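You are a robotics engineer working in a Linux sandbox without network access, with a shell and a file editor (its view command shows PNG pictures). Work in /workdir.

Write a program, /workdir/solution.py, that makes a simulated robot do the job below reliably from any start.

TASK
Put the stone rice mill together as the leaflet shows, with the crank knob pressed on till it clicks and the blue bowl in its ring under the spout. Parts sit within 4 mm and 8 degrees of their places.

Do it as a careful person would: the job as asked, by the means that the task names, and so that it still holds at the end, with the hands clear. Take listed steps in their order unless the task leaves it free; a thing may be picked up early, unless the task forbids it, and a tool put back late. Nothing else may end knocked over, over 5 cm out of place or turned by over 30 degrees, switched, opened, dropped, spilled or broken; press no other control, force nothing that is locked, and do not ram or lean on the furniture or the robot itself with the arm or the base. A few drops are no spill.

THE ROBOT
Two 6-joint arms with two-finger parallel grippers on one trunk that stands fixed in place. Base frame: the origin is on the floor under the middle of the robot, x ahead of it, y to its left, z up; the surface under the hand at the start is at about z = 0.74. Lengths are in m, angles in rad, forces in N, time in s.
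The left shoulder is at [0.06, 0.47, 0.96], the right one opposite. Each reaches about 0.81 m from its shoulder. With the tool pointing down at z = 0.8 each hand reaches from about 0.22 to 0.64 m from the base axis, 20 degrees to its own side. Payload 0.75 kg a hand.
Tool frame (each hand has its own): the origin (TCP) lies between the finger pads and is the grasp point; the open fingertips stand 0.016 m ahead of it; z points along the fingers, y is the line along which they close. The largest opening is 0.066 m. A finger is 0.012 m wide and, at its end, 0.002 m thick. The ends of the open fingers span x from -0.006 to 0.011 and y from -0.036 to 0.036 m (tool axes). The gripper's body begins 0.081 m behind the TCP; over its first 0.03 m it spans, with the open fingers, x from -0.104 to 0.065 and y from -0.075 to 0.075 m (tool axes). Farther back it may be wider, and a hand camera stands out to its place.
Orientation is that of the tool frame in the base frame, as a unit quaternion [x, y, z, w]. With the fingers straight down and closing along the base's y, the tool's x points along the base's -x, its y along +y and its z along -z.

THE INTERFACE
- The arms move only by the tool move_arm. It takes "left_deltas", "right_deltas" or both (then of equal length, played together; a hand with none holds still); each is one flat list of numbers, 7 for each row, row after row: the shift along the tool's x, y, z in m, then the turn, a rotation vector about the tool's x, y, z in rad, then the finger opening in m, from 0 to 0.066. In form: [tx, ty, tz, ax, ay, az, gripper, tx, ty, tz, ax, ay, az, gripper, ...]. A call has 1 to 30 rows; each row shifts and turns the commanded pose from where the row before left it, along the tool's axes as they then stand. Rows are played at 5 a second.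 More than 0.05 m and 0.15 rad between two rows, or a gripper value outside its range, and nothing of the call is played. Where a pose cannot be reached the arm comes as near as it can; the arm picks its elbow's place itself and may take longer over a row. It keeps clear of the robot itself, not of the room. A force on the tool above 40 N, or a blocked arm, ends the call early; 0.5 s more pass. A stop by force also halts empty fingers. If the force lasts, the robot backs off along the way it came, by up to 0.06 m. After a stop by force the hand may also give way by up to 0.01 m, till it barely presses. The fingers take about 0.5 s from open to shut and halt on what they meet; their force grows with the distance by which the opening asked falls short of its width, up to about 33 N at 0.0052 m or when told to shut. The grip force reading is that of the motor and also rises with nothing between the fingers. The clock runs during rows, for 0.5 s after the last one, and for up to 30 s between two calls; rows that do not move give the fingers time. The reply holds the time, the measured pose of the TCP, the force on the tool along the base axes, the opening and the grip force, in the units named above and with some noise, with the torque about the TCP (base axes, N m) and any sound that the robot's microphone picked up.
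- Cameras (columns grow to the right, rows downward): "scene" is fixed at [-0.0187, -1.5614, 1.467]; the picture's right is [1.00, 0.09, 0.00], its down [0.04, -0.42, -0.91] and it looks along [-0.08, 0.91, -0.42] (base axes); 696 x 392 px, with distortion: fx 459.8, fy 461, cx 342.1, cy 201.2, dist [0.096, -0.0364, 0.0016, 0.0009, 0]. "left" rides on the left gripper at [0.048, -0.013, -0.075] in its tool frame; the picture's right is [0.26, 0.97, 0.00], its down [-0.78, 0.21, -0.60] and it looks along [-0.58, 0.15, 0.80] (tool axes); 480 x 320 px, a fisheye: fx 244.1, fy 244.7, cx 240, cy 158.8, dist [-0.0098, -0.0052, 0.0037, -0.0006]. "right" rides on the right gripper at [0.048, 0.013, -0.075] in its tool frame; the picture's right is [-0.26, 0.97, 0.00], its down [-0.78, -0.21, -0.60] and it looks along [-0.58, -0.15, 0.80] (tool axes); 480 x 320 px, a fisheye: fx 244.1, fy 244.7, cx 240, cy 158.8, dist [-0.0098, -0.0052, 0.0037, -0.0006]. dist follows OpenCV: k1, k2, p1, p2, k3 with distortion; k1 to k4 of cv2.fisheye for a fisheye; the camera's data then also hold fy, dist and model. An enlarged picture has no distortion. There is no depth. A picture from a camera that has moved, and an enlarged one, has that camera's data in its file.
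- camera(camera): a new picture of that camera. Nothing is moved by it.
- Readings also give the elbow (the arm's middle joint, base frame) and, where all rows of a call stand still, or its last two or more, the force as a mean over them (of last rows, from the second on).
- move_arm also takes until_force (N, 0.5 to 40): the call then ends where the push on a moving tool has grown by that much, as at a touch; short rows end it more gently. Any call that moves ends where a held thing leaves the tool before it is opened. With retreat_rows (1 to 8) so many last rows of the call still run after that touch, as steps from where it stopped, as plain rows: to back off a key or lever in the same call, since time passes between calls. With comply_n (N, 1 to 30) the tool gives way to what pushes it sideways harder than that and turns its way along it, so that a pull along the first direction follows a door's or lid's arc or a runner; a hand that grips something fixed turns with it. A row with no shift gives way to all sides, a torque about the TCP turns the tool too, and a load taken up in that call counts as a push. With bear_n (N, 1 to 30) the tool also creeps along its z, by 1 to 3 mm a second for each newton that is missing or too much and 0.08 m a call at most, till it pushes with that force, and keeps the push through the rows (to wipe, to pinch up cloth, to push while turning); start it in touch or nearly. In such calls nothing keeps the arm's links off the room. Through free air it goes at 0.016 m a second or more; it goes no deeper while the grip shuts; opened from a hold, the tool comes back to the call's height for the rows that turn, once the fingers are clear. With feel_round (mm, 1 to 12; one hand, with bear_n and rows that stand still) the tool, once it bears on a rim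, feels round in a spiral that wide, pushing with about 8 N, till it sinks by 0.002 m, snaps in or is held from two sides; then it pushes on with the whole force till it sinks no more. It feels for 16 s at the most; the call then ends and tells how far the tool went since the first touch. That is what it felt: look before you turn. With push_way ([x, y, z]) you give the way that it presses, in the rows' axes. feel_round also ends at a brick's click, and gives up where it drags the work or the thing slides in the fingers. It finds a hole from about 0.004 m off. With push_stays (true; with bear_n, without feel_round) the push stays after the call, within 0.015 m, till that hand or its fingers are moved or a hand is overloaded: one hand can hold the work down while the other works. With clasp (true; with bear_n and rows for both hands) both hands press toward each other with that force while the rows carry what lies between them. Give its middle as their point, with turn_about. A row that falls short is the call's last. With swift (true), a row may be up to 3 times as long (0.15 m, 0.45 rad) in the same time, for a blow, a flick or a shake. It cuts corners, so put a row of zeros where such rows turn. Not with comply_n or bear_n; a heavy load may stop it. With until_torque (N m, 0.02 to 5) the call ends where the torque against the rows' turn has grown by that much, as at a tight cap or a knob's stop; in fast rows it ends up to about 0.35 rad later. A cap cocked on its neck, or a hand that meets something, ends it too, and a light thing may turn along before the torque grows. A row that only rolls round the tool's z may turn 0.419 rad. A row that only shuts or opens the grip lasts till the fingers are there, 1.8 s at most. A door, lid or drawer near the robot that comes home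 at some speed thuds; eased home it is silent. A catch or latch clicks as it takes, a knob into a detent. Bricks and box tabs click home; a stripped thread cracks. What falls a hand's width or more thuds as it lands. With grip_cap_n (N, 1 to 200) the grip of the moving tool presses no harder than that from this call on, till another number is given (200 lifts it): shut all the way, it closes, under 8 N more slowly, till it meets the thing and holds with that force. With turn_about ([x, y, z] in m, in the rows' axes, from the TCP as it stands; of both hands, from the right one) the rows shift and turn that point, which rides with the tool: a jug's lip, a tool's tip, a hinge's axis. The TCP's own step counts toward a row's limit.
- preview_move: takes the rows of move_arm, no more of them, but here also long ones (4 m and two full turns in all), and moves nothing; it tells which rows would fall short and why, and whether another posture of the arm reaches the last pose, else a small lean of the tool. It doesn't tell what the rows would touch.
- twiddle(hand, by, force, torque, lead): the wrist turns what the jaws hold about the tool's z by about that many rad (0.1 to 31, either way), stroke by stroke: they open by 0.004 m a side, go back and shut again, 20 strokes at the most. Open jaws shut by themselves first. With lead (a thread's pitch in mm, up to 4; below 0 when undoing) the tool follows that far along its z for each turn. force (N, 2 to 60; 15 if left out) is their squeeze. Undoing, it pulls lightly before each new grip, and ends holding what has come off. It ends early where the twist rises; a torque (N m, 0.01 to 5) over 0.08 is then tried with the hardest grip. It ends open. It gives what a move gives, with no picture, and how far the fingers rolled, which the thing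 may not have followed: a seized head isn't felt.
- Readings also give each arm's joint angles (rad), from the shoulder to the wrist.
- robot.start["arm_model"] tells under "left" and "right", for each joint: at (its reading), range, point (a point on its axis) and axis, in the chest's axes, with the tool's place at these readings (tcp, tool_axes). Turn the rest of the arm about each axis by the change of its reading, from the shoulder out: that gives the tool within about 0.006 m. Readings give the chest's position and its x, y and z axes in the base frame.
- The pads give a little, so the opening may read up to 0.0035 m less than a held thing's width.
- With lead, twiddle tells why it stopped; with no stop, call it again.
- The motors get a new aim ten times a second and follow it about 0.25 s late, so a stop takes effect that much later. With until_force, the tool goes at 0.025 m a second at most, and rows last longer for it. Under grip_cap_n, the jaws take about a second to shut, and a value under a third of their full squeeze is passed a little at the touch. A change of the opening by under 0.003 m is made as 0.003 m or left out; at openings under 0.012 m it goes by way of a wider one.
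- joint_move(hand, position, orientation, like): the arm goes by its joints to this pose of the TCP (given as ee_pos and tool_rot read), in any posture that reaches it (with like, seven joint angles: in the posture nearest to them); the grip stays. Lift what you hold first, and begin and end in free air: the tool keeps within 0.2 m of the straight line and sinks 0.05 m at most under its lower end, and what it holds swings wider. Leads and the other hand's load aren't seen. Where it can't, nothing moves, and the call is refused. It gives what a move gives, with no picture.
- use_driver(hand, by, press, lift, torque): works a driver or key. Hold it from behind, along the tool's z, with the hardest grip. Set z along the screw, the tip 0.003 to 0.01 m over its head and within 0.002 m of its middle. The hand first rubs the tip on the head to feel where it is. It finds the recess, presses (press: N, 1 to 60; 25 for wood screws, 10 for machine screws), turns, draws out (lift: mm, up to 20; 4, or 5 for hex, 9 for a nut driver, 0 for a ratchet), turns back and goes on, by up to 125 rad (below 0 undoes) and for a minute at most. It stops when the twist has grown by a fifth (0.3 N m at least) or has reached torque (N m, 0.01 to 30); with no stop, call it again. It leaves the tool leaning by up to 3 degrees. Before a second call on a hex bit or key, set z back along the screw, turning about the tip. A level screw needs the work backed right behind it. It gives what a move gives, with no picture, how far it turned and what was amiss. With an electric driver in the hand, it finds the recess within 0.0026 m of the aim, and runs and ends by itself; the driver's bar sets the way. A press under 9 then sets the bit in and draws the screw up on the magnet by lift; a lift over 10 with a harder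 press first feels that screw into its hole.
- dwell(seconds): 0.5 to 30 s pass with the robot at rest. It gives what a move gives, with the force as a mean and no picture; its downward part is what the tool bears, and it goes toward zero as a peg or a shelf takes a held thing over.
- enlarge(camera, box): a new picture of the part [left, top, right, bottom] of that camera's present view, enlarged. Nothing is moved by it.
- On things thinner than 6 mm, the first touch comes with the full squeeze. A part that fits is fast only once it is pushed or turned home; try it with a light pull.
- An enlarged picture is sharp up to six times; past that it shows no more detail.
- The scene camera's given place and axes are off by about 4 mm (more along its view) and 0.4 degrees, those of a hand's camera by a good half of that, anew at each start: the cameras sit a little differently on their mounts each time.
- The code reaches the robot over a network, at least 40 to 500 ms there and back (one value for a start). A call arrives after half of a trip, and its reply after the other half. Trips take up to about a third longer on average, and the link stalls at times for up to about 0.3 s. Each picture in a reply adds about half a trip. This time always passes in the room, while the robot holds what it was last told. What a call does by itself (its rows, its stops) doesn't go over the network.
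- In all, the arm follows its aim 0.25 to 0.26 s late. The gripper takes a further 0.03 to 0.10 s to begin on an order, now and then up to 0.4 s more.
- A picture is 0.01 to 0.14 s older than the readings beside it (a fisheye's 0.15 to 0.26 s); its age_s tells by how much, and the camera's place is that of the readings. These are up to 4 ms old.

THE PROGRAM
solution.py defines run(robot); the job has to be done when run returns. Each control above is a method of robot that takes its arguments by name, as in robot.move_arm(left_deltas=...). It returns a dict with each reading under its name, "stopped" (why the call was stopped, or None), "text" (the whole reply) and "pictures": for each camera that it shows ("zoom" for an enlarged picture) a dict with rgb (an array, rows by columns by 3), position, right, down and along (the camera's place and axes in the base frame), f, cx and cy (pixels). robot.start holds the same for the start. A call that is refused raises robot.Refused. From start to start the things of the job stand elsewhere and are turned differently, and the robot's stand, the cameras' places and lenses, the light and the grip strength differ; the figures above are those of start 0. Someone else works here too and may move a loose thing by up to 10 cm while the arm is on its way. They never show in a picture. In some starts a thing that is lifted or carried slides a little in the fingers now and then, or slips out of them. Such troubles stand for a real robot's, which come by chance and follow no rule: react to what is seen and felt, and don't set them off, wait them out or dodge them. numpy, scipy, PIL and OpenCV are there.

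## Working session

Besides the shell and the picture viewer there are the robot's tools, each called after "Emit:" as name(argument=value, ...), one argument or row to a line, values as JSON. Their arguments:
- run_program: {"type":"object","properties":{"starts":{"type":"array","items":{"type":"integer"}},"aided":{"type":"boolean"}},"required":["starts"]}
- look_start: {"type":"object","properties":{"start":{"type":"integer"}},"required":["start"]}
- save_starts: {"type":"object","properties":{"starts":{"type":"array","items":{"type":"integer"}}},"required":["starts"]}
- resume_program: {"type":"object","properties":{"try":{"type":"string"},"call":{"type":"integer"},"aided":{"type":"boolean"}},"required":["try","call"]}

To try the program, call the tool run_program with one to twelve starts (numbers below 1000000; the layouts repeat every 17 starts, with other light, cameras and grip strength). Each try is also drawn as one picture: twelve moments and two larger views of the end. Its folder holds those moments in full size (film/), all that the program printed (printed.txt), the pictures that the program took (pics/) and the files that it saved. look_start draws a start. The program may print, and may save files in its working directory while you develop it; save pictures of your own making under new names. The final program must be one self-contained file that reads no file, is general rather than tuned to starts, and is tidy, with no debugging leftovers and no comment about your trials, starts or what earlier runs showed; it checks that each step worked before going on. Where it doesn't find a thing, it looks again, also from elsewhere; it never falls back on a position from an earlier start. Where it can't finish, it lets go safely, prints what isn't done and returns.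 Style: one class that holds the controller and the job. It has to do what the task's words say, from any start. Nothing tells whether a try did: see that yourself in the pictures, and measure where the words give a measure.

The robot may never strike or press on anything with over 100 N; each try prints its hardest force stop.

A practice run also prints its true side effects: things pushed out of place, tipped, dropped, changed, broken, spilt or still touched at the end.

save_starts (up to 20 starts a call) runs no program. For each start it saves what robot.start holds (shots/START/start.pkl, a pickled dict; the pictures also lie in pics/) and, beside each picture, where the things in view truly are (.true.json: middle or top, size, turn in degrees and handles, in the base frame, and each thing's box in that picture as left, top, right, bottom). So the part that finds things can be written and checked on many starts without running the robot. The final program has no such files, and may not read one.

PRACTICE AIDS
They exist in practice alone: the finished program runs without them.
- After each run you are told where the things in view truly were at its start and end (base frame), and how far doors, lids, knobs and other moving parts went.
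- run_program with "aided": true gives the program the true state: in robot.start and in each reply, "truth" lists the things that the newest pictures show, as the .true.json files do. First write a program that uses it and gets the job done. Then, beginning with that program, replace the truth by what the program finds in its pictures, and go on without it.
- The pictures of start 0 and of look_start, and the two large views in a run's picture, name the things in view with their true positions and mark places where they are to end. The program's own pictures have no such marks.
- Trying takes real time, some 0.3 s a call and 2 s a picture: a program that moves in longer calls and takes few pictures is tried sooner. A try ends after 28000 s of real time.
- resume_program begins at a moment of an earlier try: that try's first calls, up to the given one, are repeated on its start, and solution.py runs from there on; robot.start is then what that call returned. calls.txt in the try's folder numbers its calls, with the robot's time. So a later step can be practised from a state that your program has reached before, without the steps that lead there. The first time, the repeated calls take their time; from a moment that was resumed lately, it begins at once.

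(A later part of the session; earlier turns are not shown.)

```bash
cd /workdir; ls; wc -l src/*.py; cat mk.sh; cat exp5.py; cat sm.sh; ls runs | tail -8
```

```text
base_ctl.py
boards.pkl
dev.py
ed.py
exp1.py
exp2.py
exp3.py
exp4.py
exp5.py
exp6.py
exp7.py
exp8.py
exp9.py
fv.py
geo.py
hooks.py
kin0.py
labels.pkl
log.txt
mk.sh
mont.py
pics
runs
shapefit.py
shots
show_truth.py
sm.sh
solution.py
src
src_c3
src_c5a
st.py
start0
state_248.pkl
steps.py
t1.py
t10.py
t11.py
t12.py
t13.py
t14.py
t15.py
t16.py
t17.py
t18.py
t19.py
t2.py
t20.py
t21.py
t22.py
t23.py
t24.py
t25.py
t26.py
t27.py
t3.py
t4.py
t5.py
t6.py
t7.py
t8.py
t9.py
top.py
truth_dev.py
vis0.py
  166 src/a_geometry.py
  228 src/b_shapes.py
  142 src/c_vision.py
  171 src/d_finding.py
  273 src/e_planning.py
  758 src/f_job.py
 1738 total
#!/bin/sh
cd /workdir; cat src/*.py hooks.py ${1:-exp5}.py > solution.py; python3 -c "import ast;ast.parse(open('solution.py').read())"

FAKE=1
def run(robot):
    if os.path.exists('/workdir/resume.txt'):
        path,calls=open('/workdir/resume.txt').read().split();d=pickle.load(open('/workdir/runs/%s/state_%03d.pkl'%(path,int(calls)),'rb'))
        m=restore(Spy(robot),d,int(calls));m.readings=dict(robot.start);m.calibrate=m.find_board=lambda:0
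        if m.parts['pin'].seated: ts=m.turn_stone;m.turn_stone=lambda t:t>1.5*DEG and ts(t)
    else:
        m=MillAssembler(Spy(robot))
        if FAKE: m.find_board=lambda:fake_survey(m)
    try: m.run()
    except Exception: LOG(traceback.format_exc()[-700:])
    dump();snapshot(m,'end')
#!/bin/sh
# short summary of logs: ./sm.sh 025 [starts...]
r=$1; shift; for d in runs/${r}_start${1:-*}; do echo "== $d"; grep -E 'PLAN|PRINT|SEEK|TEXT|Error|File|confirm|push_bar|wiggle' $d/log.txt | sed -E 's/ cpu.*//; s/PLAN /\n/; s/ cost / /; s/PRINT/\n  !/; s/ +wiggle.*/ w/; s/ +confirm#([0-9]+) [a-z]+/ ok#\1/; s/ +push_bar/ push/; s/ +TEXT/ /; s/\(the readings.*//; s/  +/ /g' | cut -c1-170 | tr -d '\r' | awk 'NF{ if ($0 ~ /^ [^!]/) printf "%s", $0; else printf "\n%s", $0} END{print ""}' | grep -v '^$'; done
025_start2
025_start3
025_start8
026_start12
026_start2
026_start3
026_start8
027_start2
```

```bash
cd /workdir; cat src/a_geometry.py src/b_shapes.py
```

```text
"""Puts the stone rice mill together with two arms and their hand cameras.

The cameras find every thing by fitting the outline of its known shape to the
edges in their pictures. The arms first calibrate themselves on the mill base.
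Each part is then carried to its place, by way of the board where it has to
change hands or be stood up, lined up by both cameras and lowered by feel.
"""
import re
from functools import partial
from itertools import product
from types import SimpleNamespace as Record

import cv2
import numpy as np
from scipy.optimize import least_squares, lsq_linear
from scipy.spatial import ConvexHull
from scipy.spatial.transform import Rotation

MM = 0.001
DEG = np.pi / 180
X, Y, Z = np.eye(3)


# ---------------------------------------------------------------- geometry

def norm(v):
    return np.linalg.norm(v, axis=-1)


def unit(v):
    return v / (norm(v)[..., None] + 1e-12)


def wrap(angle):
    return (angle + np.pi) % (2 * np.pi) - np.pi


def shift(offset):
    """Pose, or stack of poses, that only shifts."""
    offset = np.asarray(offset, float)
    T = np.zeros(offset.shape[:-1] + (4, 4)) + np.eye(4)
    T[..., :3, 3] = offset
    return T


def turn(vector):
    """Pose, or stack of poses, that only turns by a rotation vector."""
    vector = np.asarray(vector, float)
    T = shift(0 * vector)
    T[..., :3, :3] = Rotation.from_rotvec(vector.reshape(-1, 3)).as_matrix().reshape(vector.shape + (3,))
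    return T


def spin(axis, angle):
    cross, angle = np.cross(np.eye(3), axis), np.asarray(angle, float)[..., None, None]
    T = np.zeros(angle.shape[:-2] + (4, 4)) + np.eye(4)
    T[..., :3, :3] += np.sin(angle) * cross + (1 - np.cos(angle)) * (cross @ cross)
    return T


def twist(motion, pivot):
    """Pose that turns about the pivot by motion[:3] and shifts by motion[3:]."""
    return shift(pivot + motion[..., 3:]) @ turn(motion[..., :3]) @ shift(-pivot)


def gap(start, end):
    """The motion that twists one pose, about its origin, into another."""
    return np.concatenate([rotation_vector(end @ inverse(start)), origin(end) - origin(start)], -1)


def inverse(T):
    return np.linalg.inv(T)


def origin(T):
    return T[..., :3, 3]


def rotation_vector(T):
    return Rotation.from_matrix(T[..., :3, :3].reshape(-1, 3, 3)).as_rotvec().reshape(T.shape[:-2] + (3,))


def rotate(T, vectors):
    return vectors @ np.swapaxes(T[..., :3, :3], -1, -2)


def apply(T, points):
    points = np.asarray(points, float)
    return rotate(T, points) + (origin(T) if points.ndim == 1 else origin(T)[..., None, :])


def heading(vector):
    return np.arctan2(vector[..., 1], vector[..., 0])


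def angle_between(a, b):
    return np.arctan2(norm(np.cross(a, b)), np.sum(a * b, axis=-1))


def turn_onto(a, b):
    """Shortest turn that brings direction a onto direction b."""
    return turn(unit(np.cross(a, b)) * angle_between(a, b)[..., None])


def changed(record, **fields):
    return Record(**{**vars(record), **fields})


def grid(*axes):
    return np.stack(np.meshgrid(*axes, indexing='ij'), -1).reshape(-1, len(axes))


def span(reach, step):
    """Values about zero, at most one step apart, out to the reach on both sides."""
    return np.linspace(-reach, reach, 2 * int(np.ceil(reach / step)) + 1)


# -------------------------------------------------------------- kinematics

HANDS = ('left', 'right')
SHOULDER = {'left': np.array([0.06, 0.47, 0.96]), 'right': np.array([0.06, -0.47, 0.96])}
UPPER_ARM, FOREARM, HAND_LENGTH = np.array([0.0595, 0.0, 0.3]), 0.3, 0.1998
MOUNT = {'left': np.array([47.7, -12.55, -75]) * MM, 'right': np.array([47.7, 12.55, -75]) * MM}
JOINT_LOW = np.array([-2.5, -1.7, 0.45, -2.2, 0.25, -2.85])
JOINT_HIGH = np.array([2.5, 1.15, 2.9, 2.2, 2.05, 2.85])
STIFFNESS = np.array([100, 145, 200, 55, 55, 55])  # N m per rad


def other(hand):
    return 'left' if hand == 'right' else 'right'


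def arm_frames(hand, q):
    """Poses of the elbow, the wrist and the tool at the joint angles q."""
    elbow = shift(SHOULDER[hand]) @ spin(Z, q[..., 0]) @ spin(Y, q[..., 1]) @ shift(UPPER_ARM)
    wrist = elbow @ spin(Y, q[..., 2]) @ shift(FOREARM * Z)
    tool = wrist @ spin(Z, q[..., 3]) @ spin(Y, q[..., 4]) @ spin(Z, q[..., 5]) @ shift(HAND_LENGTH * Z)
    return elbow, wrist, tool


def forward(hand, q):
    return arm_frames(hand, q)[2]


def joints(hand, T):
    """Joint angles for the tool pose T; the arm is stretched out where T is too far."""
    wrist = origin(T) - HAND_LENGTH * T[..., :3, 2] - SHOULDER[hand]
    upper, crook = norm(UPPER_ARM), np.arctan2(UPPER_ARM[0], UPPER_ARM[2])
    bend = np.arccos(np.clip((norm(wrist) ** 2 - upper ** 2 - FOREARM ** 2) / (2 * upper * FOREARM), -1, 1))
    waist = heading(wrist)
    lean = (np.arctan2(norm(wrist[..., :2]), wrist[..., 2])
            - np.arctan2(FOREARM * np.sin(bend), upper + FOREARM * np.cos(bend)))
    M = spin(Y, -lean - bend) @ spin(Z, -waist) @ T
    return np.stack([waist, lean - crook, bend + crook, heading(M[..., :3, 2]),
                     np.arccos(np.clip(M[..., 2, 2], -1, 1)), np.arctan2(M[..., 2, 1], -M[..., 2, 0])], -1)


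def jacobian(hand, q, point=np.zeros(3)):
    """For each joint, how its turning twists the tool about a point of the tool."""
    q = q[..., None, :]
    return gap(forward(hand, q) @ shift(point), forward(hand, q + 1e-6 * np.eye(6)) @ shift(point)) / 1e-6


def joint_room(q):
    """How far the nearest joint is from the end of its working range."""
    return np.minimum(q - JOINT_LOW, JOINT_HIGH - q).min(-1)


# ------------------------------------------------------------------ shapes

def lathe(profile, x=0.0, y=0.0):
    """Round solid from its (radius, height) corners in mm, counter-clockwise."""
    corners = np.array(profile, float) * MM
    sides = np.roll(corners, -1, 0) - corners
    at = np.array([x, y, 0]) * MM
    middle = (corners[:, 1].min() + corners[:, 1].max()) / 2
    return Record(round=True, at=at, corners=corners, sides=sides, normals=unit(sides[:, ::-1] * [1, -1]),
                  middle=at + middle * Z, radius=norm(corners - [0, middle]).max())


def hull(corners):
    """Convex solid from its corners in mm."""
    corners = np.array(corners, float) * MM
    mesh = ConvexHull(corners)
    edges = [(*corners[np.intersect1d(mesh.simplices[a], mesh.simplices[b])], *mesh.equations[[a, b], :3])
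             for a, row in enumerate(mesh.neighbors) for b in row
             if a < b and mesh.equations[a, :3] @ mesh.equations[b, :3] < 0.95]
    middle = (corners.min(0) + corners.max(0)) / 2
    return Record(round=False, planes=np.unique(mesh.equations.round(7), axis=0), edges=edges,
                  faces=corners[mesh.simplices], middle=middle, radius=norm(corners - middle).max())


def block(xs, ys, zs):
    return hull(list(product(xs, ys, zs)))


def finger(side, opening):
    """One finger in the tool frame, as two stacked solids."""
    sections = [((-3.5, 7.5), 2, 16.5), ((-17, 28), 31, -54), ((-17, 28), 31, -80)]
    rings = [[(x, side * (opening / MM / 2 + 0.7 + y), z) for x in xs for y in (0, thick)] for xs, thick, z in sections]
    return [hull(rings[0] + rings[1]), hull(rings[1] + rings[2])]


def solid_rim(solid, eye, step):
    """Points, tangents and outward normals along the edges of a solid that face the eye."""
    pieces = []

    def add_line(start, end, normal):
        count = max(1, int(norm(end - start) / step))
        along = (np.arange(count)[:, None] + 0.5) / count
        pieces.append((start + along * (end - start), unit(end - start) + 0 * along, unit(normal) + 0 * along))

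    if not solid.round:
        for start, end, a, b in solid.edges:
            if max(a @ (eye - start), b @ (eye - start)) > 0:
                add_line(start, end, a + b)
        return pieces
    eye = eye - solid.at
    reach, bearing = norm(eye[:2]) + 1e-9, heading(eye)
    for i, (r, z) in enumerate(solid.corners):
        before, after = solid.normals[i - 1], solid.normals[i]
        if r > 0:
            count = max(12, int(2 * np.pi * r / step))
            angle = (np.arange(count) + 0.37 * i) * 2 * np.pi / count
            a, b = (n[0] * (reach * np.cos(angle - bearing) - r) + n[1] * (eye[2] - z) > 0 for n in (before, after))
            angle = angle[(a != b) | (a & b & (before @ after < 0.9))]
            out, mean = np.c_[np.cos(angle), np.sin(angle), 0 * angle], unit(before + after)
            pieces.append((solid.at + r * out + z * Z, out @ np.array([Y, -X, Z]), mean[0] * out + mean[1] * Z))
        grazing = (after[0] * r + after[1] * (z - eye[2])) / (after[0] * reach) if after[0] > 0.02 else 1
        if abs(grazing) < 1:
            for angle in bearing + np.arccos(grazing) * np.array([1, -1]):
                plane = np.array([[np.cos(angle), np.sin(angle), 0], Z])
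                start = solid.at + solid.corners[i] @ plane
                add_line(start, start + solid.sides[i] @ plane, after @ plane)
    return pieces


def solid_hit(solid, starts, ways):
    """Least t > 0 at which each ray start + t * way meets the solid."""
    with np.errstate(all='ignore'):
        if not solid.round:
            closing = ways @ solid.planes[:, :3].T + 1e-12
            t = -(starts @ solid.planes[:, :3].T + solid.planes[:, 3]) / closing
            enter, leave = np.where(closing < 0, t, 0).max(1), np.where(closing > 0, t, np.inf).min(1)
            return np.where(leave > np.maximum(enter, 0), np.maximum(enter, 0), np.inf)
        (r, z), (dr, dz) = solid.corners.T, solid.sides.T
        (px, py, pz), (wx, wy, wz) = (starts - solid.at).T[..., None], ways.T[..., None]
        flat, slope = abs(dz) < 1e-6, dr / dz
        level = r + slope * (pz - z)
        a, b = wx ** 2 + wy ** 2 - (slope * wz) ** 2, px * wx + py * wy - level * slope * wz
        root = np.sqrt(b ** 2 - a * (px ** 2 + py ** 2 - level ** 2))
        t = np.where(flat, (z - pz) / wz, np.array([-b - root, -b + root]) / a)
        along = np.where(flat, (np.hypot(px + t * wx, py + t * wy) - r) / dr, (pz + t * wz - z) / dz)
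        return np.where((t > 0) & (along >= 0) & (along <= 1) & (2 * r + dr > 0), t, np.inf).min((0, 2))


def solid_distance(solid, points):
    """Distance of each point from the solid, below zero inside it."""
    if not solid.round:
        return (points @ solid.planes[:, :3].T + solid.planes[:, 3]).max(1)
    local = points - solid.at
    r, z = norm(local[:, :2])[:, None] - solid.corners[:, 0], local[:, 2:] - solid.corners[:, 1]
    dr, dz = solid.sides.T
    along = np.clip((r * dr + z * dz) / (dr ** 2 + dz ** 2), 0, 1)
    crossings = ((z > 0) != (z > dz)) & ((z * dr - r * dz) * dz > 0)
    return np.hypot(r - along * dr, z - along * dz).min(1) * np.where(crossings.sum(1) % 2, -1, 1)


def hit(body, starts, ways):
    """Least t > 0 at which each ray start + t * way, in the base frame, meets the body."""
    back = inverse(body.pose)
    starts, ways = apply(back, starts + 0 * ways), rotate(back, ways)
    t = np.full(len(ways), np.inf)
    for solid in body.shape:
        near = norm(np.cross(solid.middle - starts, unit(ways))) < solid.radius
        if near.any():
            t[near] = np.minimum(t[near], solid_hit(solid, starts[near], ways[near]))
    return t


def distance(bodies, points, limit):
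    """Distance of each point from the nearest of the bodies, up to the limit."""
    flat = points.reshape(-1, 3)
    least = np.full(len(flat), limit)
    for body in bodies:
        local = apply(inverse(body.pose), flat)
        for solid in body.shape:
            offset = local - solid.middle
            near = np.flatnonzero(np.einsum('ij,ij->i', offset, offset) < (solid.radius + limit) ** 2)
            if len(near):
                least[near] = np.minimum(least[near], solid_distance(solid, local[near]))
    return least.reshape(points.shape[:-1])


def skin(shape, step):
    """Points spread over the surface of a shape."""
    points = []
    for solid in shape:
        if not solid.round:
            points += [np.linspace(a, b, int(norm(b - a) / step) + 2) for a, b, _, _ in solid.edges]
            for a, b, c in solid.faces:
                shares = grid(*(np.linspace(0, 1, int(norm(end - a) / step) + 2) for end in (b, c)))
                points.append(a + shares[shares.sum(1) <= 1] @ [b - a, c - a])
            continue
        for corner, side in zip(solid.corners, solid.sides):
            for r, z in corner + np.arange(0, 1, step / norm(side))[:, None] * side:
                angle = np.linspace(0, 2 * np.pi, max(8, int(2 * np.pi * r / step)), endpoint=False)
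                points.append(solid.at + np.c_[r * np.cos(angle), r * np.sin(angle), z + 0 * angle])
    points = np.concatenate(points)
    return points[np.unique((points / step).round(), axis=0, return_index=True)[1]]


# The mill's frame lies on the board under the pivot, with x toward the spout.
BASIN = lathe([(0, 71), (91, 71), (100, 79), (100, 111.5), (91, 111.5), (88, 98), (64, 98), (64, 112),
               (9.25, 112), (8.25, 111), (8.25, 88), (0, 88)])
MILL = [BASIN, block((-105, 220), (-75, 75), (0, 11)),
        lathe([(31, 11), (34, 11), (34, 15.5), (31, 15.5)], x=170),
        block((96, 137), (-22, 22), (84, 95)), block((96, 135), (13, 22), (95, 108)),
        block((96, 135), (-22, -13), (95, 108)),
        block((45, 66), (-68, 68), (11, 71)), block((-66, -45), (-68, 68), (11, 71))]
# The board's frame lies in the middle of its top, with x toward the end that has the three holders.
BOARD = [block((-420, 420), (-180, 180), (-12, 0))] + [
    lathe([(bore, 0), (radius, 0), (radius, height), (bore, height)], x, y)
    for x, y, bore, radius, height in ((350, 110, 13.5, 24, 12), (360, 0, 6.5, 17, 14), (270, -110, 9.2, 19, 12))]
LEAFLET = [hull([(x, y, z) for x in (-520, 70) for y, z in ((215, -12), (450, -12), (330, 280), (450, 280))])]
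GRIPPER_BODY = [block((-20, 26), (-74, 74), (-105, -78)), block((-106, -35), (-25, 25), (-135, -88)),
                block((26, 65), (-28, 28), (-95, -70)), block((-35, 35), (-32, 32), (-160, -105))]
STAND = [block((-300, 215), (-620, 620), (600, 765)), block((-300, -60), (-120, 120), (765, 1700))] + [
    lathe([(0, 765), (100, 765), (100, 870), (55, 870), (55, 1000), (0, 1000)], 60, y) for y in (-470, 470)]

# Each part's frame lies in the middle of its underside, with z up as it sits in the mill.
SHAPES = {
    'peg': [lathe([(0, 0), (6.4, 0), (8, 1.6), (8, 44.4), (6.4, 46), (0, 46)])],
    'bush': [lathe([(9.3, 0), (12.85, 0), (12.85, 15.8), (11.8, 18), (9.3, 18), (8.35, 16.8), (8.35, 1.2)])],
    'stone': [lathe([(0, 18), (13, 18), (13, 0), (64, 0), (64, 38), (0, 38)]),
              hull([(x, side * y, z) for x, y in ((-50, 13), (95, 13), (99, 7)) for side in (1, -1) for z in (38, 60)]),
              lathe([(0, 60), (6.35, 60), (6.35, 60.05), (0, 60.05)], x=83),
              lathe([(0, 38), (13, 38), (13, 38.05), (0, 38.05)], y=38)],
    'pin': [lathe([(0, 0), (4.8, 0), (6, 1.2), (6, 22), (11.9, 22), (11.9, 27), (5.9, 27), (5.9, 91), (0, 91)])],
    'grip': [lathe([(7.35, 0), (13.4, 0), (13.4, 55), (7.35, 55), (6.6, 54), (6.6, 1)])],
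    'knob': [lathe([(0, 10), (6.25, 10), (6.25, 0), (13.5, 0), (13.5, 16), (9, 21), (0, 21)])],
    'hopper': [lathe([(11.5, 0), (12.4, 0), (12.4, 16), (17.1, 16), (29.1, 56), (29.1, 66), (28, 66), (28, 56),
                      (16, 17), (11.5, 16.5)])],
    'bowl': [lathe([(0, 0), (25.5, 0), (31, 7), (36.3, 14), (41, 23), (43, 33), (45.1, 42.5), (42.4, 42.5), (40.2, 33),
                    (38.1, 23), (33, 15), (27, 9), (20, 6), (0, 5)])],
}


def resting_pose(shape, tilt):
    """Pose of a shape that rests on z = 0 with its axis tilted, its middle over the origin."""
    r, z = shape[0].corners.T
    middle = apply(spin(Y, tilt), shape[0].middle)
    return shift([-middle[0], 0, -(z * np.cos(tilt) - r * np.sin(tilt)).min()]) @ spin(Y, tilt)


def holds(point, width, depths=(0, 6, 11), lean=0):
    """Ways to hold a part at a point (mm): from both sides, at any tilt about the closing line, deep or shallow."""
    side, tilt, depth = grid([1, -1] if any(point[:2]) else [1], np.arange(-175, 181, 5) * DEG, depths).T
    x, y, z = np.array(point) * MM
    anchor = shift(np.c_[x + 0 * side, y * side, z + 0 * side]) @ spin(X, -lean * DEG * side)
    facing = spin(Z, np.pi * (side < 0) * (y == 0))
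    return Record(poses=anchor @ facing @ spin(Y, np.pi - tilt) @ shift(-2 * MM * X - np.outer(depth, Z) * MM),
                  costs=0.04 * (depth - depths[0]), width=width * MM)


def new_part(name, colours, tilts, grasps, parent, mouth, depth, either_way_up=False, weight=0.0, lead_in=(0, 0, 0)):
    """A part, with the colours that mark it, the tilts at which it can rest and the ways to hold it.

    It goes into or onto its parent at the mouth, a point in the parent's frame, by the depth (mm). It comes down
    beside the mouth by the lead-in if something is overhead. A weight (N) is given where it bends the arm.
    """
    shape = SHAPES[name]
    turns = spin(Z, np.arange(0, 360, 15 if len(shape) == 1 else 360) * DEG)
    flipped = twist(np.r_[np.pi * Y, 0, 0, 0], shape[0].middle) @ turns
    return Record(name=name, shape=shape, colours=colours, grasps=grasps, either_way_up=either_way_up, weight=weight,
                  parent=parent, mouth=np.array(mouth) * MM, depth=depth * MM, lead_in=np.array(lead_in) * MM,
                  round=len(shape) == 1, rests=[resting_pose(shape, tilt * DEG) for tilt in tilts],
                  likenesses=np.concatenate([turns, flipped]) if either_way_up else turns,
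                  radius=max(norm(solid.middle - shape[0].middle) + solid.radius for solid in shape),
                  skin=skin(shape, shape[0].radius / 5), pose=None, score=0.0, in_hand=None, seated=False)


def leaflet_parts():
    """The loose parts in the order of the leaflet."""
    return [new_part('peg', ['rosewood'], [0, 90], holds((0, 0, 38), 16, (0, 3, 6, 11)), 'mill', (0, 0, 112), 24, True),
            new_part('bush', ['bronze'], [0, 90, 180], holds((0, 0, 11), 25.7, (3, 6, 9)), 'peg', (0, 0, 46), 22),
            new_part('stone', ['rosewood', 'grey'], [0], holds((3, 0, 54), 26, (3, 6, 9)), 'mill', (0, 0, 130), 18,
                     weight=12.5),
            new_part('pin', ['bamboo'], [0, 95.4], holds((0, 0, 50), 11.8), 'stone', (83, 0, 60), 22),
            new_part('grip', ['red'], [0, 90], holds((0, 0, 36), 26.8), 'pin', (0, 0, 91), 64, True),
            new_part('knob', ['rosewood'], [0, 90, 180], holds((0, 0, 9), 27, (4, 7, 10)), 'pin', (0, 0, 91), 8),
            new_part('hopper', ['grey'], [0, 73.5, 180], holds((0, 0, 61), 58.2, (-4, 0, 5)), 'stone', (0, 38, 38), 16),
            new_part('bowl', ['grey', 'blue'], [0], holds((0, 42.3, 36), 3, (6, 9), 12), 'mill', (170, 0, 15.5), 4,
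                     lead_in=(25, 0, 0))]
```

```bash
cd /workdir; cat src/c_vision.py src/d_finding.py
```

```text
# ------------------------------------------------------------------ vision

def project(view, points):
    local = apply(inverse(view.pose), points)
    return view.centre + view.focal * local[..., :2] / np.maximum(local[..., 2:], 1e-3)


def rays(view, pixels):
    return rotate(view.pose, np.c_[(pixels - view.centre) / view.focal, np.ones(len(pixels))])


def in_picture(view, pixels, border=4):
    return ((pixels > border) & (pixels < np.array(view.image.shape[1::-1]) - 1 - border)).all(-1)


def pixel_size(view, point):
    return norm(point - origin(view.pose)) / view.focal[0]


def middle_of(body):
    return apply(body.pose, body.shape[0].middle)


def outline(body, view, others=(), spacing=5.0):
    """Points and tangents of the body's edges that the view shows, some pixels apart."""
    eye = origin(view.pose)
    step = spacing * pixel_size(view, middle_of(body))
    pieces = [piece for solid in body.shape for piece in solid_rim(solid, apply(inverse(body.pose), eye), step)]
    points, tangents, normals = (rotate(body.pose, np.concatenate(column)) for column in zip(*pieces))
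    points = points + origin(body.pose)
    lengths = np.cumsum(norm(np.cross(tangents, unit(points - eye))))  # thins out foreshortened edges
    seen = np.flatnonzero((np.diff(lengths.astype(int), prepend=0) > 0) & in_picture(view, project(view, points), -60))
    for blocker in (body, *others, *view.blockers):
        starts = points[seen] + 0.3 * MM * normals[seen]
        seen = seen[hit(blocker, starts, eye - starts) > 1]
    return points[seen], tangents[seen]


def edge_directions(view, blur):
    """Picture of the edges' directions, as the cosine and sine of twice their angle."""
    if blur not in view.directions:
        log = np.log(view.image)
        dx, dy = cv2.Sobel(log, -1, 1, 0) / 8, cv2.Sobel(log, -1, 0, 1) / 8
        power = (dx ** 2 + dy ** 2).sum(2) + 0.03 ** 2
        field = np.dstack([(dy ** 2 - dx ** 2).sum(2) / power, -2 * (dx * dy).sum(2) / power])
        view.directions[blur] = cv2.GaussianBlur(field, (0, 0), blur) * (1 + blur) / 2
    return view.directions[blur]


def agreement(view, points, tangents, motions, blur):
    """For each motion, how well the moved outline runs along the picture's edges."""
    field, scores = edge_directions(view, blur), []
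    for chunk in np.array_split(motions, 1 + len(motions) * len(points) // 200000):
        pixels = project(view, apply(chunk, points))
        dx, dy = np.moveaxis(unit(project(view, apply(chunk, points + 0.1 * MM * tangents)) - pixels), -1, 0)
        shown = in_picture(view, pixels)
        column, row = np.moveaxis(np.where(shown[..., None], pixels + 0.5, 0).astype(int), -1, 0)
        found = field[row, column]
        scores.append((shown * (found[..., 0] * (dx ** 2 - dy ** 2) + found[..., 1] * 2 * dx * dy)).sum(1))
    return np.concatenate(scores)


def search(body, views, motions, others=(), blur=2.0):
    """Moves the body by the one of the motions that suits the views best; gives its score."""
    outlines = [outline(body, view, others, 8.0) for view in views]
    scores = sum(agreement(view, *line, motions, blur) for view, line in zip(views, outlines))
    body.pose = motions[scores.argmax()] @ body.pose
    return scores.max() / (20 + sum(len(points) for points, _ in outlines))


def nearby_edges(view, pixels, normals, reach):
    """Offsets and contrasts of the three strongest edges along each normal."""
    offsets = np.arange(-reach - 1, reach + 1.01, 0.5)
    lines = (pixels[:, None] + offsets[:, None] * normals[:, None]).astype(np.float32)
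    aside = (normals[:, None, ::-1] * [1, -1]).astype(np.float32)
    colours = sum(cv2.remap(view.image, lines + gap * aside, None, cv2.INTER_LINEAR,
                            borderMode=cv2.BORDER_REPLICATE) for gap in (-1.5, 0, 1.5))
    slope = norm(colours[:, 2:] - colours[:, :-2])
    peaks = np.where((slope[:, 1:-1] > slope[:, :-2]) & (slope[:, 1:-1] >= slope[:, 2:]), slope[:, 1:-1], 0)
    line, best = np.arange(len(pixels))[:, None], np.argsort(-peaks, 1)[:, :3]
    a, b, c = (slope[line, best + i] for i in range(3))
    return (offsets[best + 2] + 0.25 * np.clip((a - c) / (a - 2 * b + c - 1e-9), -1, 1),
            peaks[line, best] / colours[line, best + 2].mean(2))


def slack(turns, shifts, frame=np.eye(4)):
    """Columns of the likely errors of a pose: turns about, and shifts along, the frame's axes."""
    sizes = np.r_[turns * np.ones(3), shifts * np.ones(3)]
    return (np.kron(np.eye(2), frame[:3, :3]) * sizes)[:, sizes > 0]


def fit(loose, views, others=(), view_slack=slack(0.15 * DEG, 0.4 * MM)):
    """Fits bodies, given with their slack, to the edges in the views, which give a little too.

    Each body is left with its new pose, the share of its outline that lies on an edge
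    (match), the number of outline points in view (seen) and the error left (doubt).
    """
    bodies = [body for body, _ in loose]
    views = [changed(view) for view in views]
    items = bodies + views
    bases = [basis for _, basis in loose] + [view_slack] * len(views)
    pivots = [middle_of(body) for body in bodies] + [origin(view.pose) for view in views]
    first = [item.pose for item in items]
    ends = np.cumsum([0] + [basis.shape[1] for basis in bases])
    state = np.zeros(ends[-1])
    for reach, spread in ((8, 3.0), (5, 1.5), (3, 0.8), (3, 0.7)):
        rows, found, owners = [np.zeros((0, len(state)))], [np.zeros((2, 0, 3))], [np.zeros(0)]
        for (b, body), (v, view) in product(enumerate(bodies), enumerate(views, len(bodies))):
            points, tangents = outline(body, view, [*others, *(rest for rest in bodies if rest is not body)])
            shown = in_picture(view, project(view, points))
            if not shown.any():
                continue
            points, tangents = points[shown], tangents[shown]
            pixels = project(view, points)
            normals = unit(project(view, points + 0.1 * MM * tangents) - pixels)[:, ::-1] * [1, -1]
            pull = np.stack([((project(view, points + 1e-5 * axis) - pixels) * normals).sum(1) / 1e-5
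                             for axis in (X, Y, Z)], 1)
            row = np.zeros((len(points), len(state)))
            for i, sign in ((b, 1), (v, -1)):
                row[:, ends[i]:ends[i + 1]] = sign * np.c_[np.cross(points - pivots[i], pull), pull] @ bases[i]
            rows.append(row)
            found.append(nearby_edges(view, pixels, normals, reach))
            owners.append(np.full(len(points), b))
        rows, owners, (offsets, contrasts) = np.concatenate(rows), np.concatenate(owners), np.concatenate(found, 1)
        step = np.zeros(len(state))
        for _ in range(8):
            likely = np.minimum(contrasts / 0.08, 1) ** 2 * np.exp(-((offsets - (rows @ step)[:, None]) / spread) ** 2 / 2)
            total = likely.sum(1) + 1e-9
            weights = total / (total + 0.08)
            weighted = rows.T * weights / (2 * spread) ** 2
            information = weighted @ rows + np.eye(len(state))
            step = np.linalg.solve(information, weighted @ ((likely * offsets).sum(1) / total) - state)
        state += step
        for i, item in enumerate(items):
            item.pose = twist(bases[i] @ state[ends[i]:ends[i + 1]], pivots[i]) @ first[i]
    covariance = np.linalg.inv(information)
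    for b, body in enumerate(bodies):
        body.seen = int((owners == b).sum())
        body.match = weights[owners == b].sum() / max(1, body.seen)
        body.doubt = bases[b] @ covariance[ends[b]:ends[b + 1], ends[b]:ends[b + 1]] @ bases[b].T


def sight_mill(view, guess, reach):
    """The mill base as one view shows it, when that camera may be turned by up to reach."""
    mill, eye = Record(shape=MILL, pose=guess), origin(view.pose)
    along = unit(middle_of(mill) - eye)
    across = unit(np.cross(along, Z))
    axes = np.array([across, np.cross(along, across), along])
    for swing, step, roll, blur in ((reach, 0.012, reach / 2, 3.0), (0.02, 0.005, 0.025, 1.5)):
        options = grid(span(swing, step), span(swing, step), span(roll, 0.03), span(reach / 20, 0.008))
        search(mill, [view], twist(np.c_[options[:, :3] @ axes, np.outer(options[:, 3], along)], eye), blur=blur)
    for _ in range(2):
        fit([(mill, slack(3 * DEG, 10 * MM))], [view])
    return mill


def spot_mill(view, height):
    """The mill base anywhere on the table: first its round basin, then the way it is turned."""
    angles = np.linspace(0, 2 * np.pi, 48, endpoint=False)
    circle = np.c_[np.cos(angles), np.sin(angles), 0 * angles]
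    points = np.concatenate([r * MM * circle + 112 * MM * Z for r in (100, 91, 64)])
    places = shift(grid(np.arange(0.25, 0.85, 0.006), np.arange(-0.55, 0.6, 0.006), height + span(0.025, 0.025)))
    places = places[in_picture(view, project(view, origin(places) + 0.11 * Z))]
    place = places[agreement(view, points, np.tile(np.cross(Z, circle), (3, 1)), places, 2.0).argmax()]
    turned = [Record(shape=MILL, pose=place @ spin(Z, yaw)) for yaw in np.arange(0, 360, 4) * DEG]
    nudges = shift(grid(span(4 * MM, 4 * MM), span(4 * MM, 4 * MM), [0]))
    return sight_mill(view, max(turned, key=lambda mill: search(mill, [view], nudges, blur=3.0)).pose, 0.04)


def bed_colour(view, mill_in_camera):
    """Colour of the neutral grey bed stone, by which a camera's cast is taken out."""
    points = grid(span(0.04, 0.008), span(0.04, 0.008), [112 * MM])
    pixels = project(view, apply(view.pose @ mill_in_camera, points))
    column, row = pixels[in_picture(view, pixels)].astype(int).T
    return np.median(view.image[row, column], axis=0)


# Mean, spread and correlation of log(red / green) and log(green / blue), against the grey bed stone.
COLOURS = {'mat': (-0.22, 0.08, 0.045, 0.035, 0.0), 'board': (0.10, 0.19, 0.035, 0.045, 0.6),
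           'grey': (0.0, 0.01, 0.035, 0.045, 0.6), 'blue': (-0.27, -0.24, 0.13, 0.11, 0.7),
           'rosewood': (0.33, 0.20, 0.075, 0.09, 0.8), 'bronze': (0.45, 0.72, 0.09, 0.18, 0.6),
           'red': (0.75, 0.15, 0.17, 0.1, 0.0), 'bamboo': (0.14, 0.43, 0.045, 0.085, 0.6)}


def coloured(view, names):
    """Mask of the pixels that have one of the colours."""
    if view.colours is None:
        log = np.log(cv2.GaussianBlur(view.image, (0, 0), 0.8) / view.white).astype(np.float32)
        costs = []
        for mean_a, mean_b, spread_a, spread_b, link in COLOURS.values():
            a, b = (log[..., 0] - log[..., 1] - mean_a) / spread_a, (log[..., 1] - log[..., 2] - mean_b) / spread_b
            costs.append((a * a + b * b - 2 * link * a * b) / (1 - link ** 2) + 2 * np.log(spread_a * spread_b))
        view.colours = np.argmin(costs, axis=0)
    return np.isin(view.colours, [list(COLOURS).index(name) for name in names])


def spot_board(views, mill):
    """The board under the mill: the rectangle that holds the most wood and the least mat."""
    cell, cells = 4 * MM, np.arange(-175, 176)
    points = origin(mill.pose) + grid(cells, cells, [0]) * cell
    votes = np.zeros(len(points))
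    for view in views:
        pixels = project(view, points)
        shown = np.flatnonzero(in_picture(view, pixels))
        column, row = (pixels[shown] + 0.5).astype(int).T
        votes[shown] += (1.0 * coloured(view, ['board']) - coloured(view, ['mat']))[row, column]
    votes = np.sign(votes).reshape(len(cells), -1).astype(np.float32)
    options = []
    for yaw in span(30, 1):
        turned = cv2.warpAffine(votes, cv2.getRotationMatrix2D((175, 175), -yaw, 1), votes.shape)
        inside = cv2.boxFilter(turned, -1, (211, 91))[125:226, 125:226]
        place = (np.array([*np.unravel_index(inside.argmax(), inside.shape), 50]) - 50) * cell
        options.append((inside.max(), shift(origin(mill.pose)) @ spin(Z, yaw * DEG) @ shift(place) @ spin(Z, -np.pi / 2)))
    board = Record(shape=BOARD, pose=max(options, key=lambda option: option[0])[1])
    fit([(board, slack([0, 0, 1 * DEG], [4 * MM, 4 * MM, 0]))], views, [mill])
    return board


def silhouette(view, bodies):
    """Mask of the pixels whose ray meets one of the bodies."""
    height, width = view.image.shape[:2]
    ways = rays(view, grid(np.arange(1, height, 3), np.arange(1, width, 3))[:, ::-1])
    met = np.any([np.isfinite(hit(body, origin(view.pose), ways)) for body in bodies], axis=0)
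    return cv2.resize(met.reshape(len(range(1, height, 3)), -1) * 1.0, (width, height)) > 0.5


def on_level(view, pixel, height):
    way = rays(view, np.array([pixel], float))[0]
    return origin(view.pose) + way * (height - view.pose[2, 3]) / min(way[2], -0.05)


def colour_spots(view, part, known, height):
    """Pixels at which the part's own colour stands out, the likeliest first."""
    hidden = cv2.dilate(silhouette(view, [*known, *view.blockers]) * 1.0, np.ones((7, 7))) > 0
    mask = cv2.morphologyEx((coloured(view, part.colours[:1]) & ~hidden).astype(np.float32), cv2.MORPH_OPEN,
                            np.ones((2, 2)))
    size = 0.55 * part.shape[0].radius / pixel_size(view, on_level(view, np.array(mask.shape[::-1]) / 2, height))
    response = cv2.GaussianBlur(mask, (0, 0), size) - cv2.GaussianBlur(mask, (0, 0), 2 * size)
    peaks = (response >= cv2.dilate(response, np.ones((int(3 * size) | 1,) * 2))) & (response > 0.035)
    return np.argwhere(peaks)[np.argsort(-response[peaks]), ::-1]


def share_in_view(body, view, others):
    """How much of the body's outline the view shows."""
    shown = in_picture(view, project(view, outline(body, view, others)[0])).sum()
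    return shown / max(1, len(outline(body, changed(view, blockers=[]))[0]))


def rate(body, view, others):
    """How well the view bears the body out at its pose: from 0 to about 1, by its edges and colours."""
    points, tangents = outline(body, view, others)
    whole = len(outline(body, changed(view, blockers=[]))[0])
    edges = agreement(view, points, tangents, np.eye(4)[None], 1.0)[0] / max(len(points), 0.75 * whole, 1)
    eye, middle = origin(view.pose), middle_of(body)
    pixels = project(view, middle) + grid(*[span(1.25, 0.04)] * 2) * body.radius / pixel_size(view, middle)
    pixels = pixels[in_picture(view, pixels, 0)]
    if not len(pixels):
        return 0.0
    ways = rays(view, pixels)
    own, rest = hit(body, eye, ways), np.min([hit(b, eye, ways) for b in (*others, *view.blockers)], axis=0)
    column, row = (pixels + 0.5).astype(int).T
    marked, inside = coloured(view, body.colours)[row, column], own < rest
    filled = (marked & inside).sum() / max(inside.sum(), 0.6 * np.isfinite(own).sum(), 1)
    return edges * min(1.0, filled / (0.25 if body.name == 'hopper' else 0.75))


def rest_slack(body):
    """How far a part that rests on something may be off: one on its side may also lie aslant."""
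    lying = abs(body.pose[2, 2]) < 0.7
    turns = [0, 4 * DEG, 5 * DEG] if lying else [0, 0, 0 if body.round else 5 * DEG]
    return slack(turns, [5 * MM, 5 * MM, (2 if lying else 0.7) * MM], spin(Z, heading(body.pose[:3, 2])))


def settle(body, views, others, reach):
    """Refines the pose of a resting part that is known to within reach."""
    size = pixel_size(views[-1], middle_of(body))
    turns = span(8 * DEG, 2 * size / body.radius) if rest_slack(body)[2].any() else [0]
    step = max(2 * size, reach / 12)
    search(body, views, twist(grid([0], [0], turns, span(reach, step), span(reach, step), [0]), middle_of(body)),
           others, blur=2.0 if step < 3 * size else 4.0)
    fit([(body, rest_slack(body))], views, others)
    body.score = np.mean([rate(body, view, others) for view in views])


def supported(place, bodies):
    """Whether the place lies on a top face of one of the bodies."""
    below, above = distance(bodies, place + np.outer([-1 * MM, 6 * MM], Z), 0.01)
    return below < 3 * MM < above


def identify(part, view, point, others, levels):
    """The part's best resting pose near the ray through the point, on a top face at one of the levels."""
    pixel, guesses = project(view, point), {}
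    for (kind, rest), level in product(enumerate(part.rests), levels):
        rise = apply(rest, part.shape[0].middle)[2]
        place = on_level(view, pixel, level + rise) - rise * Z
        if not supported(place, others):
            continue
        turned = abs(rest[2, 2]) < 0.7 or not part.round
        steps = span(0.9 * part.shape[0].radius, 5 * pixel_size(view, place))
        for yaw in np.arange(0, 180 if part.either_way_up else 360, 15) * DEG if turned else [0.0]:
            body = changed(part, pose=shift(place) @ spin(Z, yaw) @ rest)
            score = search(body, [view], shift(grid(steps, steps, [0])), blur=4.0)
            guesses.setdefault(kind, []).append((score, body))
    best = changed(part, score=0.0)
    for kind, scored in guesses.items():
        for _, body in sorted(scored, key=lambda guess: -guess[0])[:3]:
            settle(body, [view], others, 8 * pixel_size(view, point))
            body.score *= 1.0 if kind == 0 else 0.9  # most parts stand upright
            best = max(best, body, key=lambda b: b.score)
    return best
```

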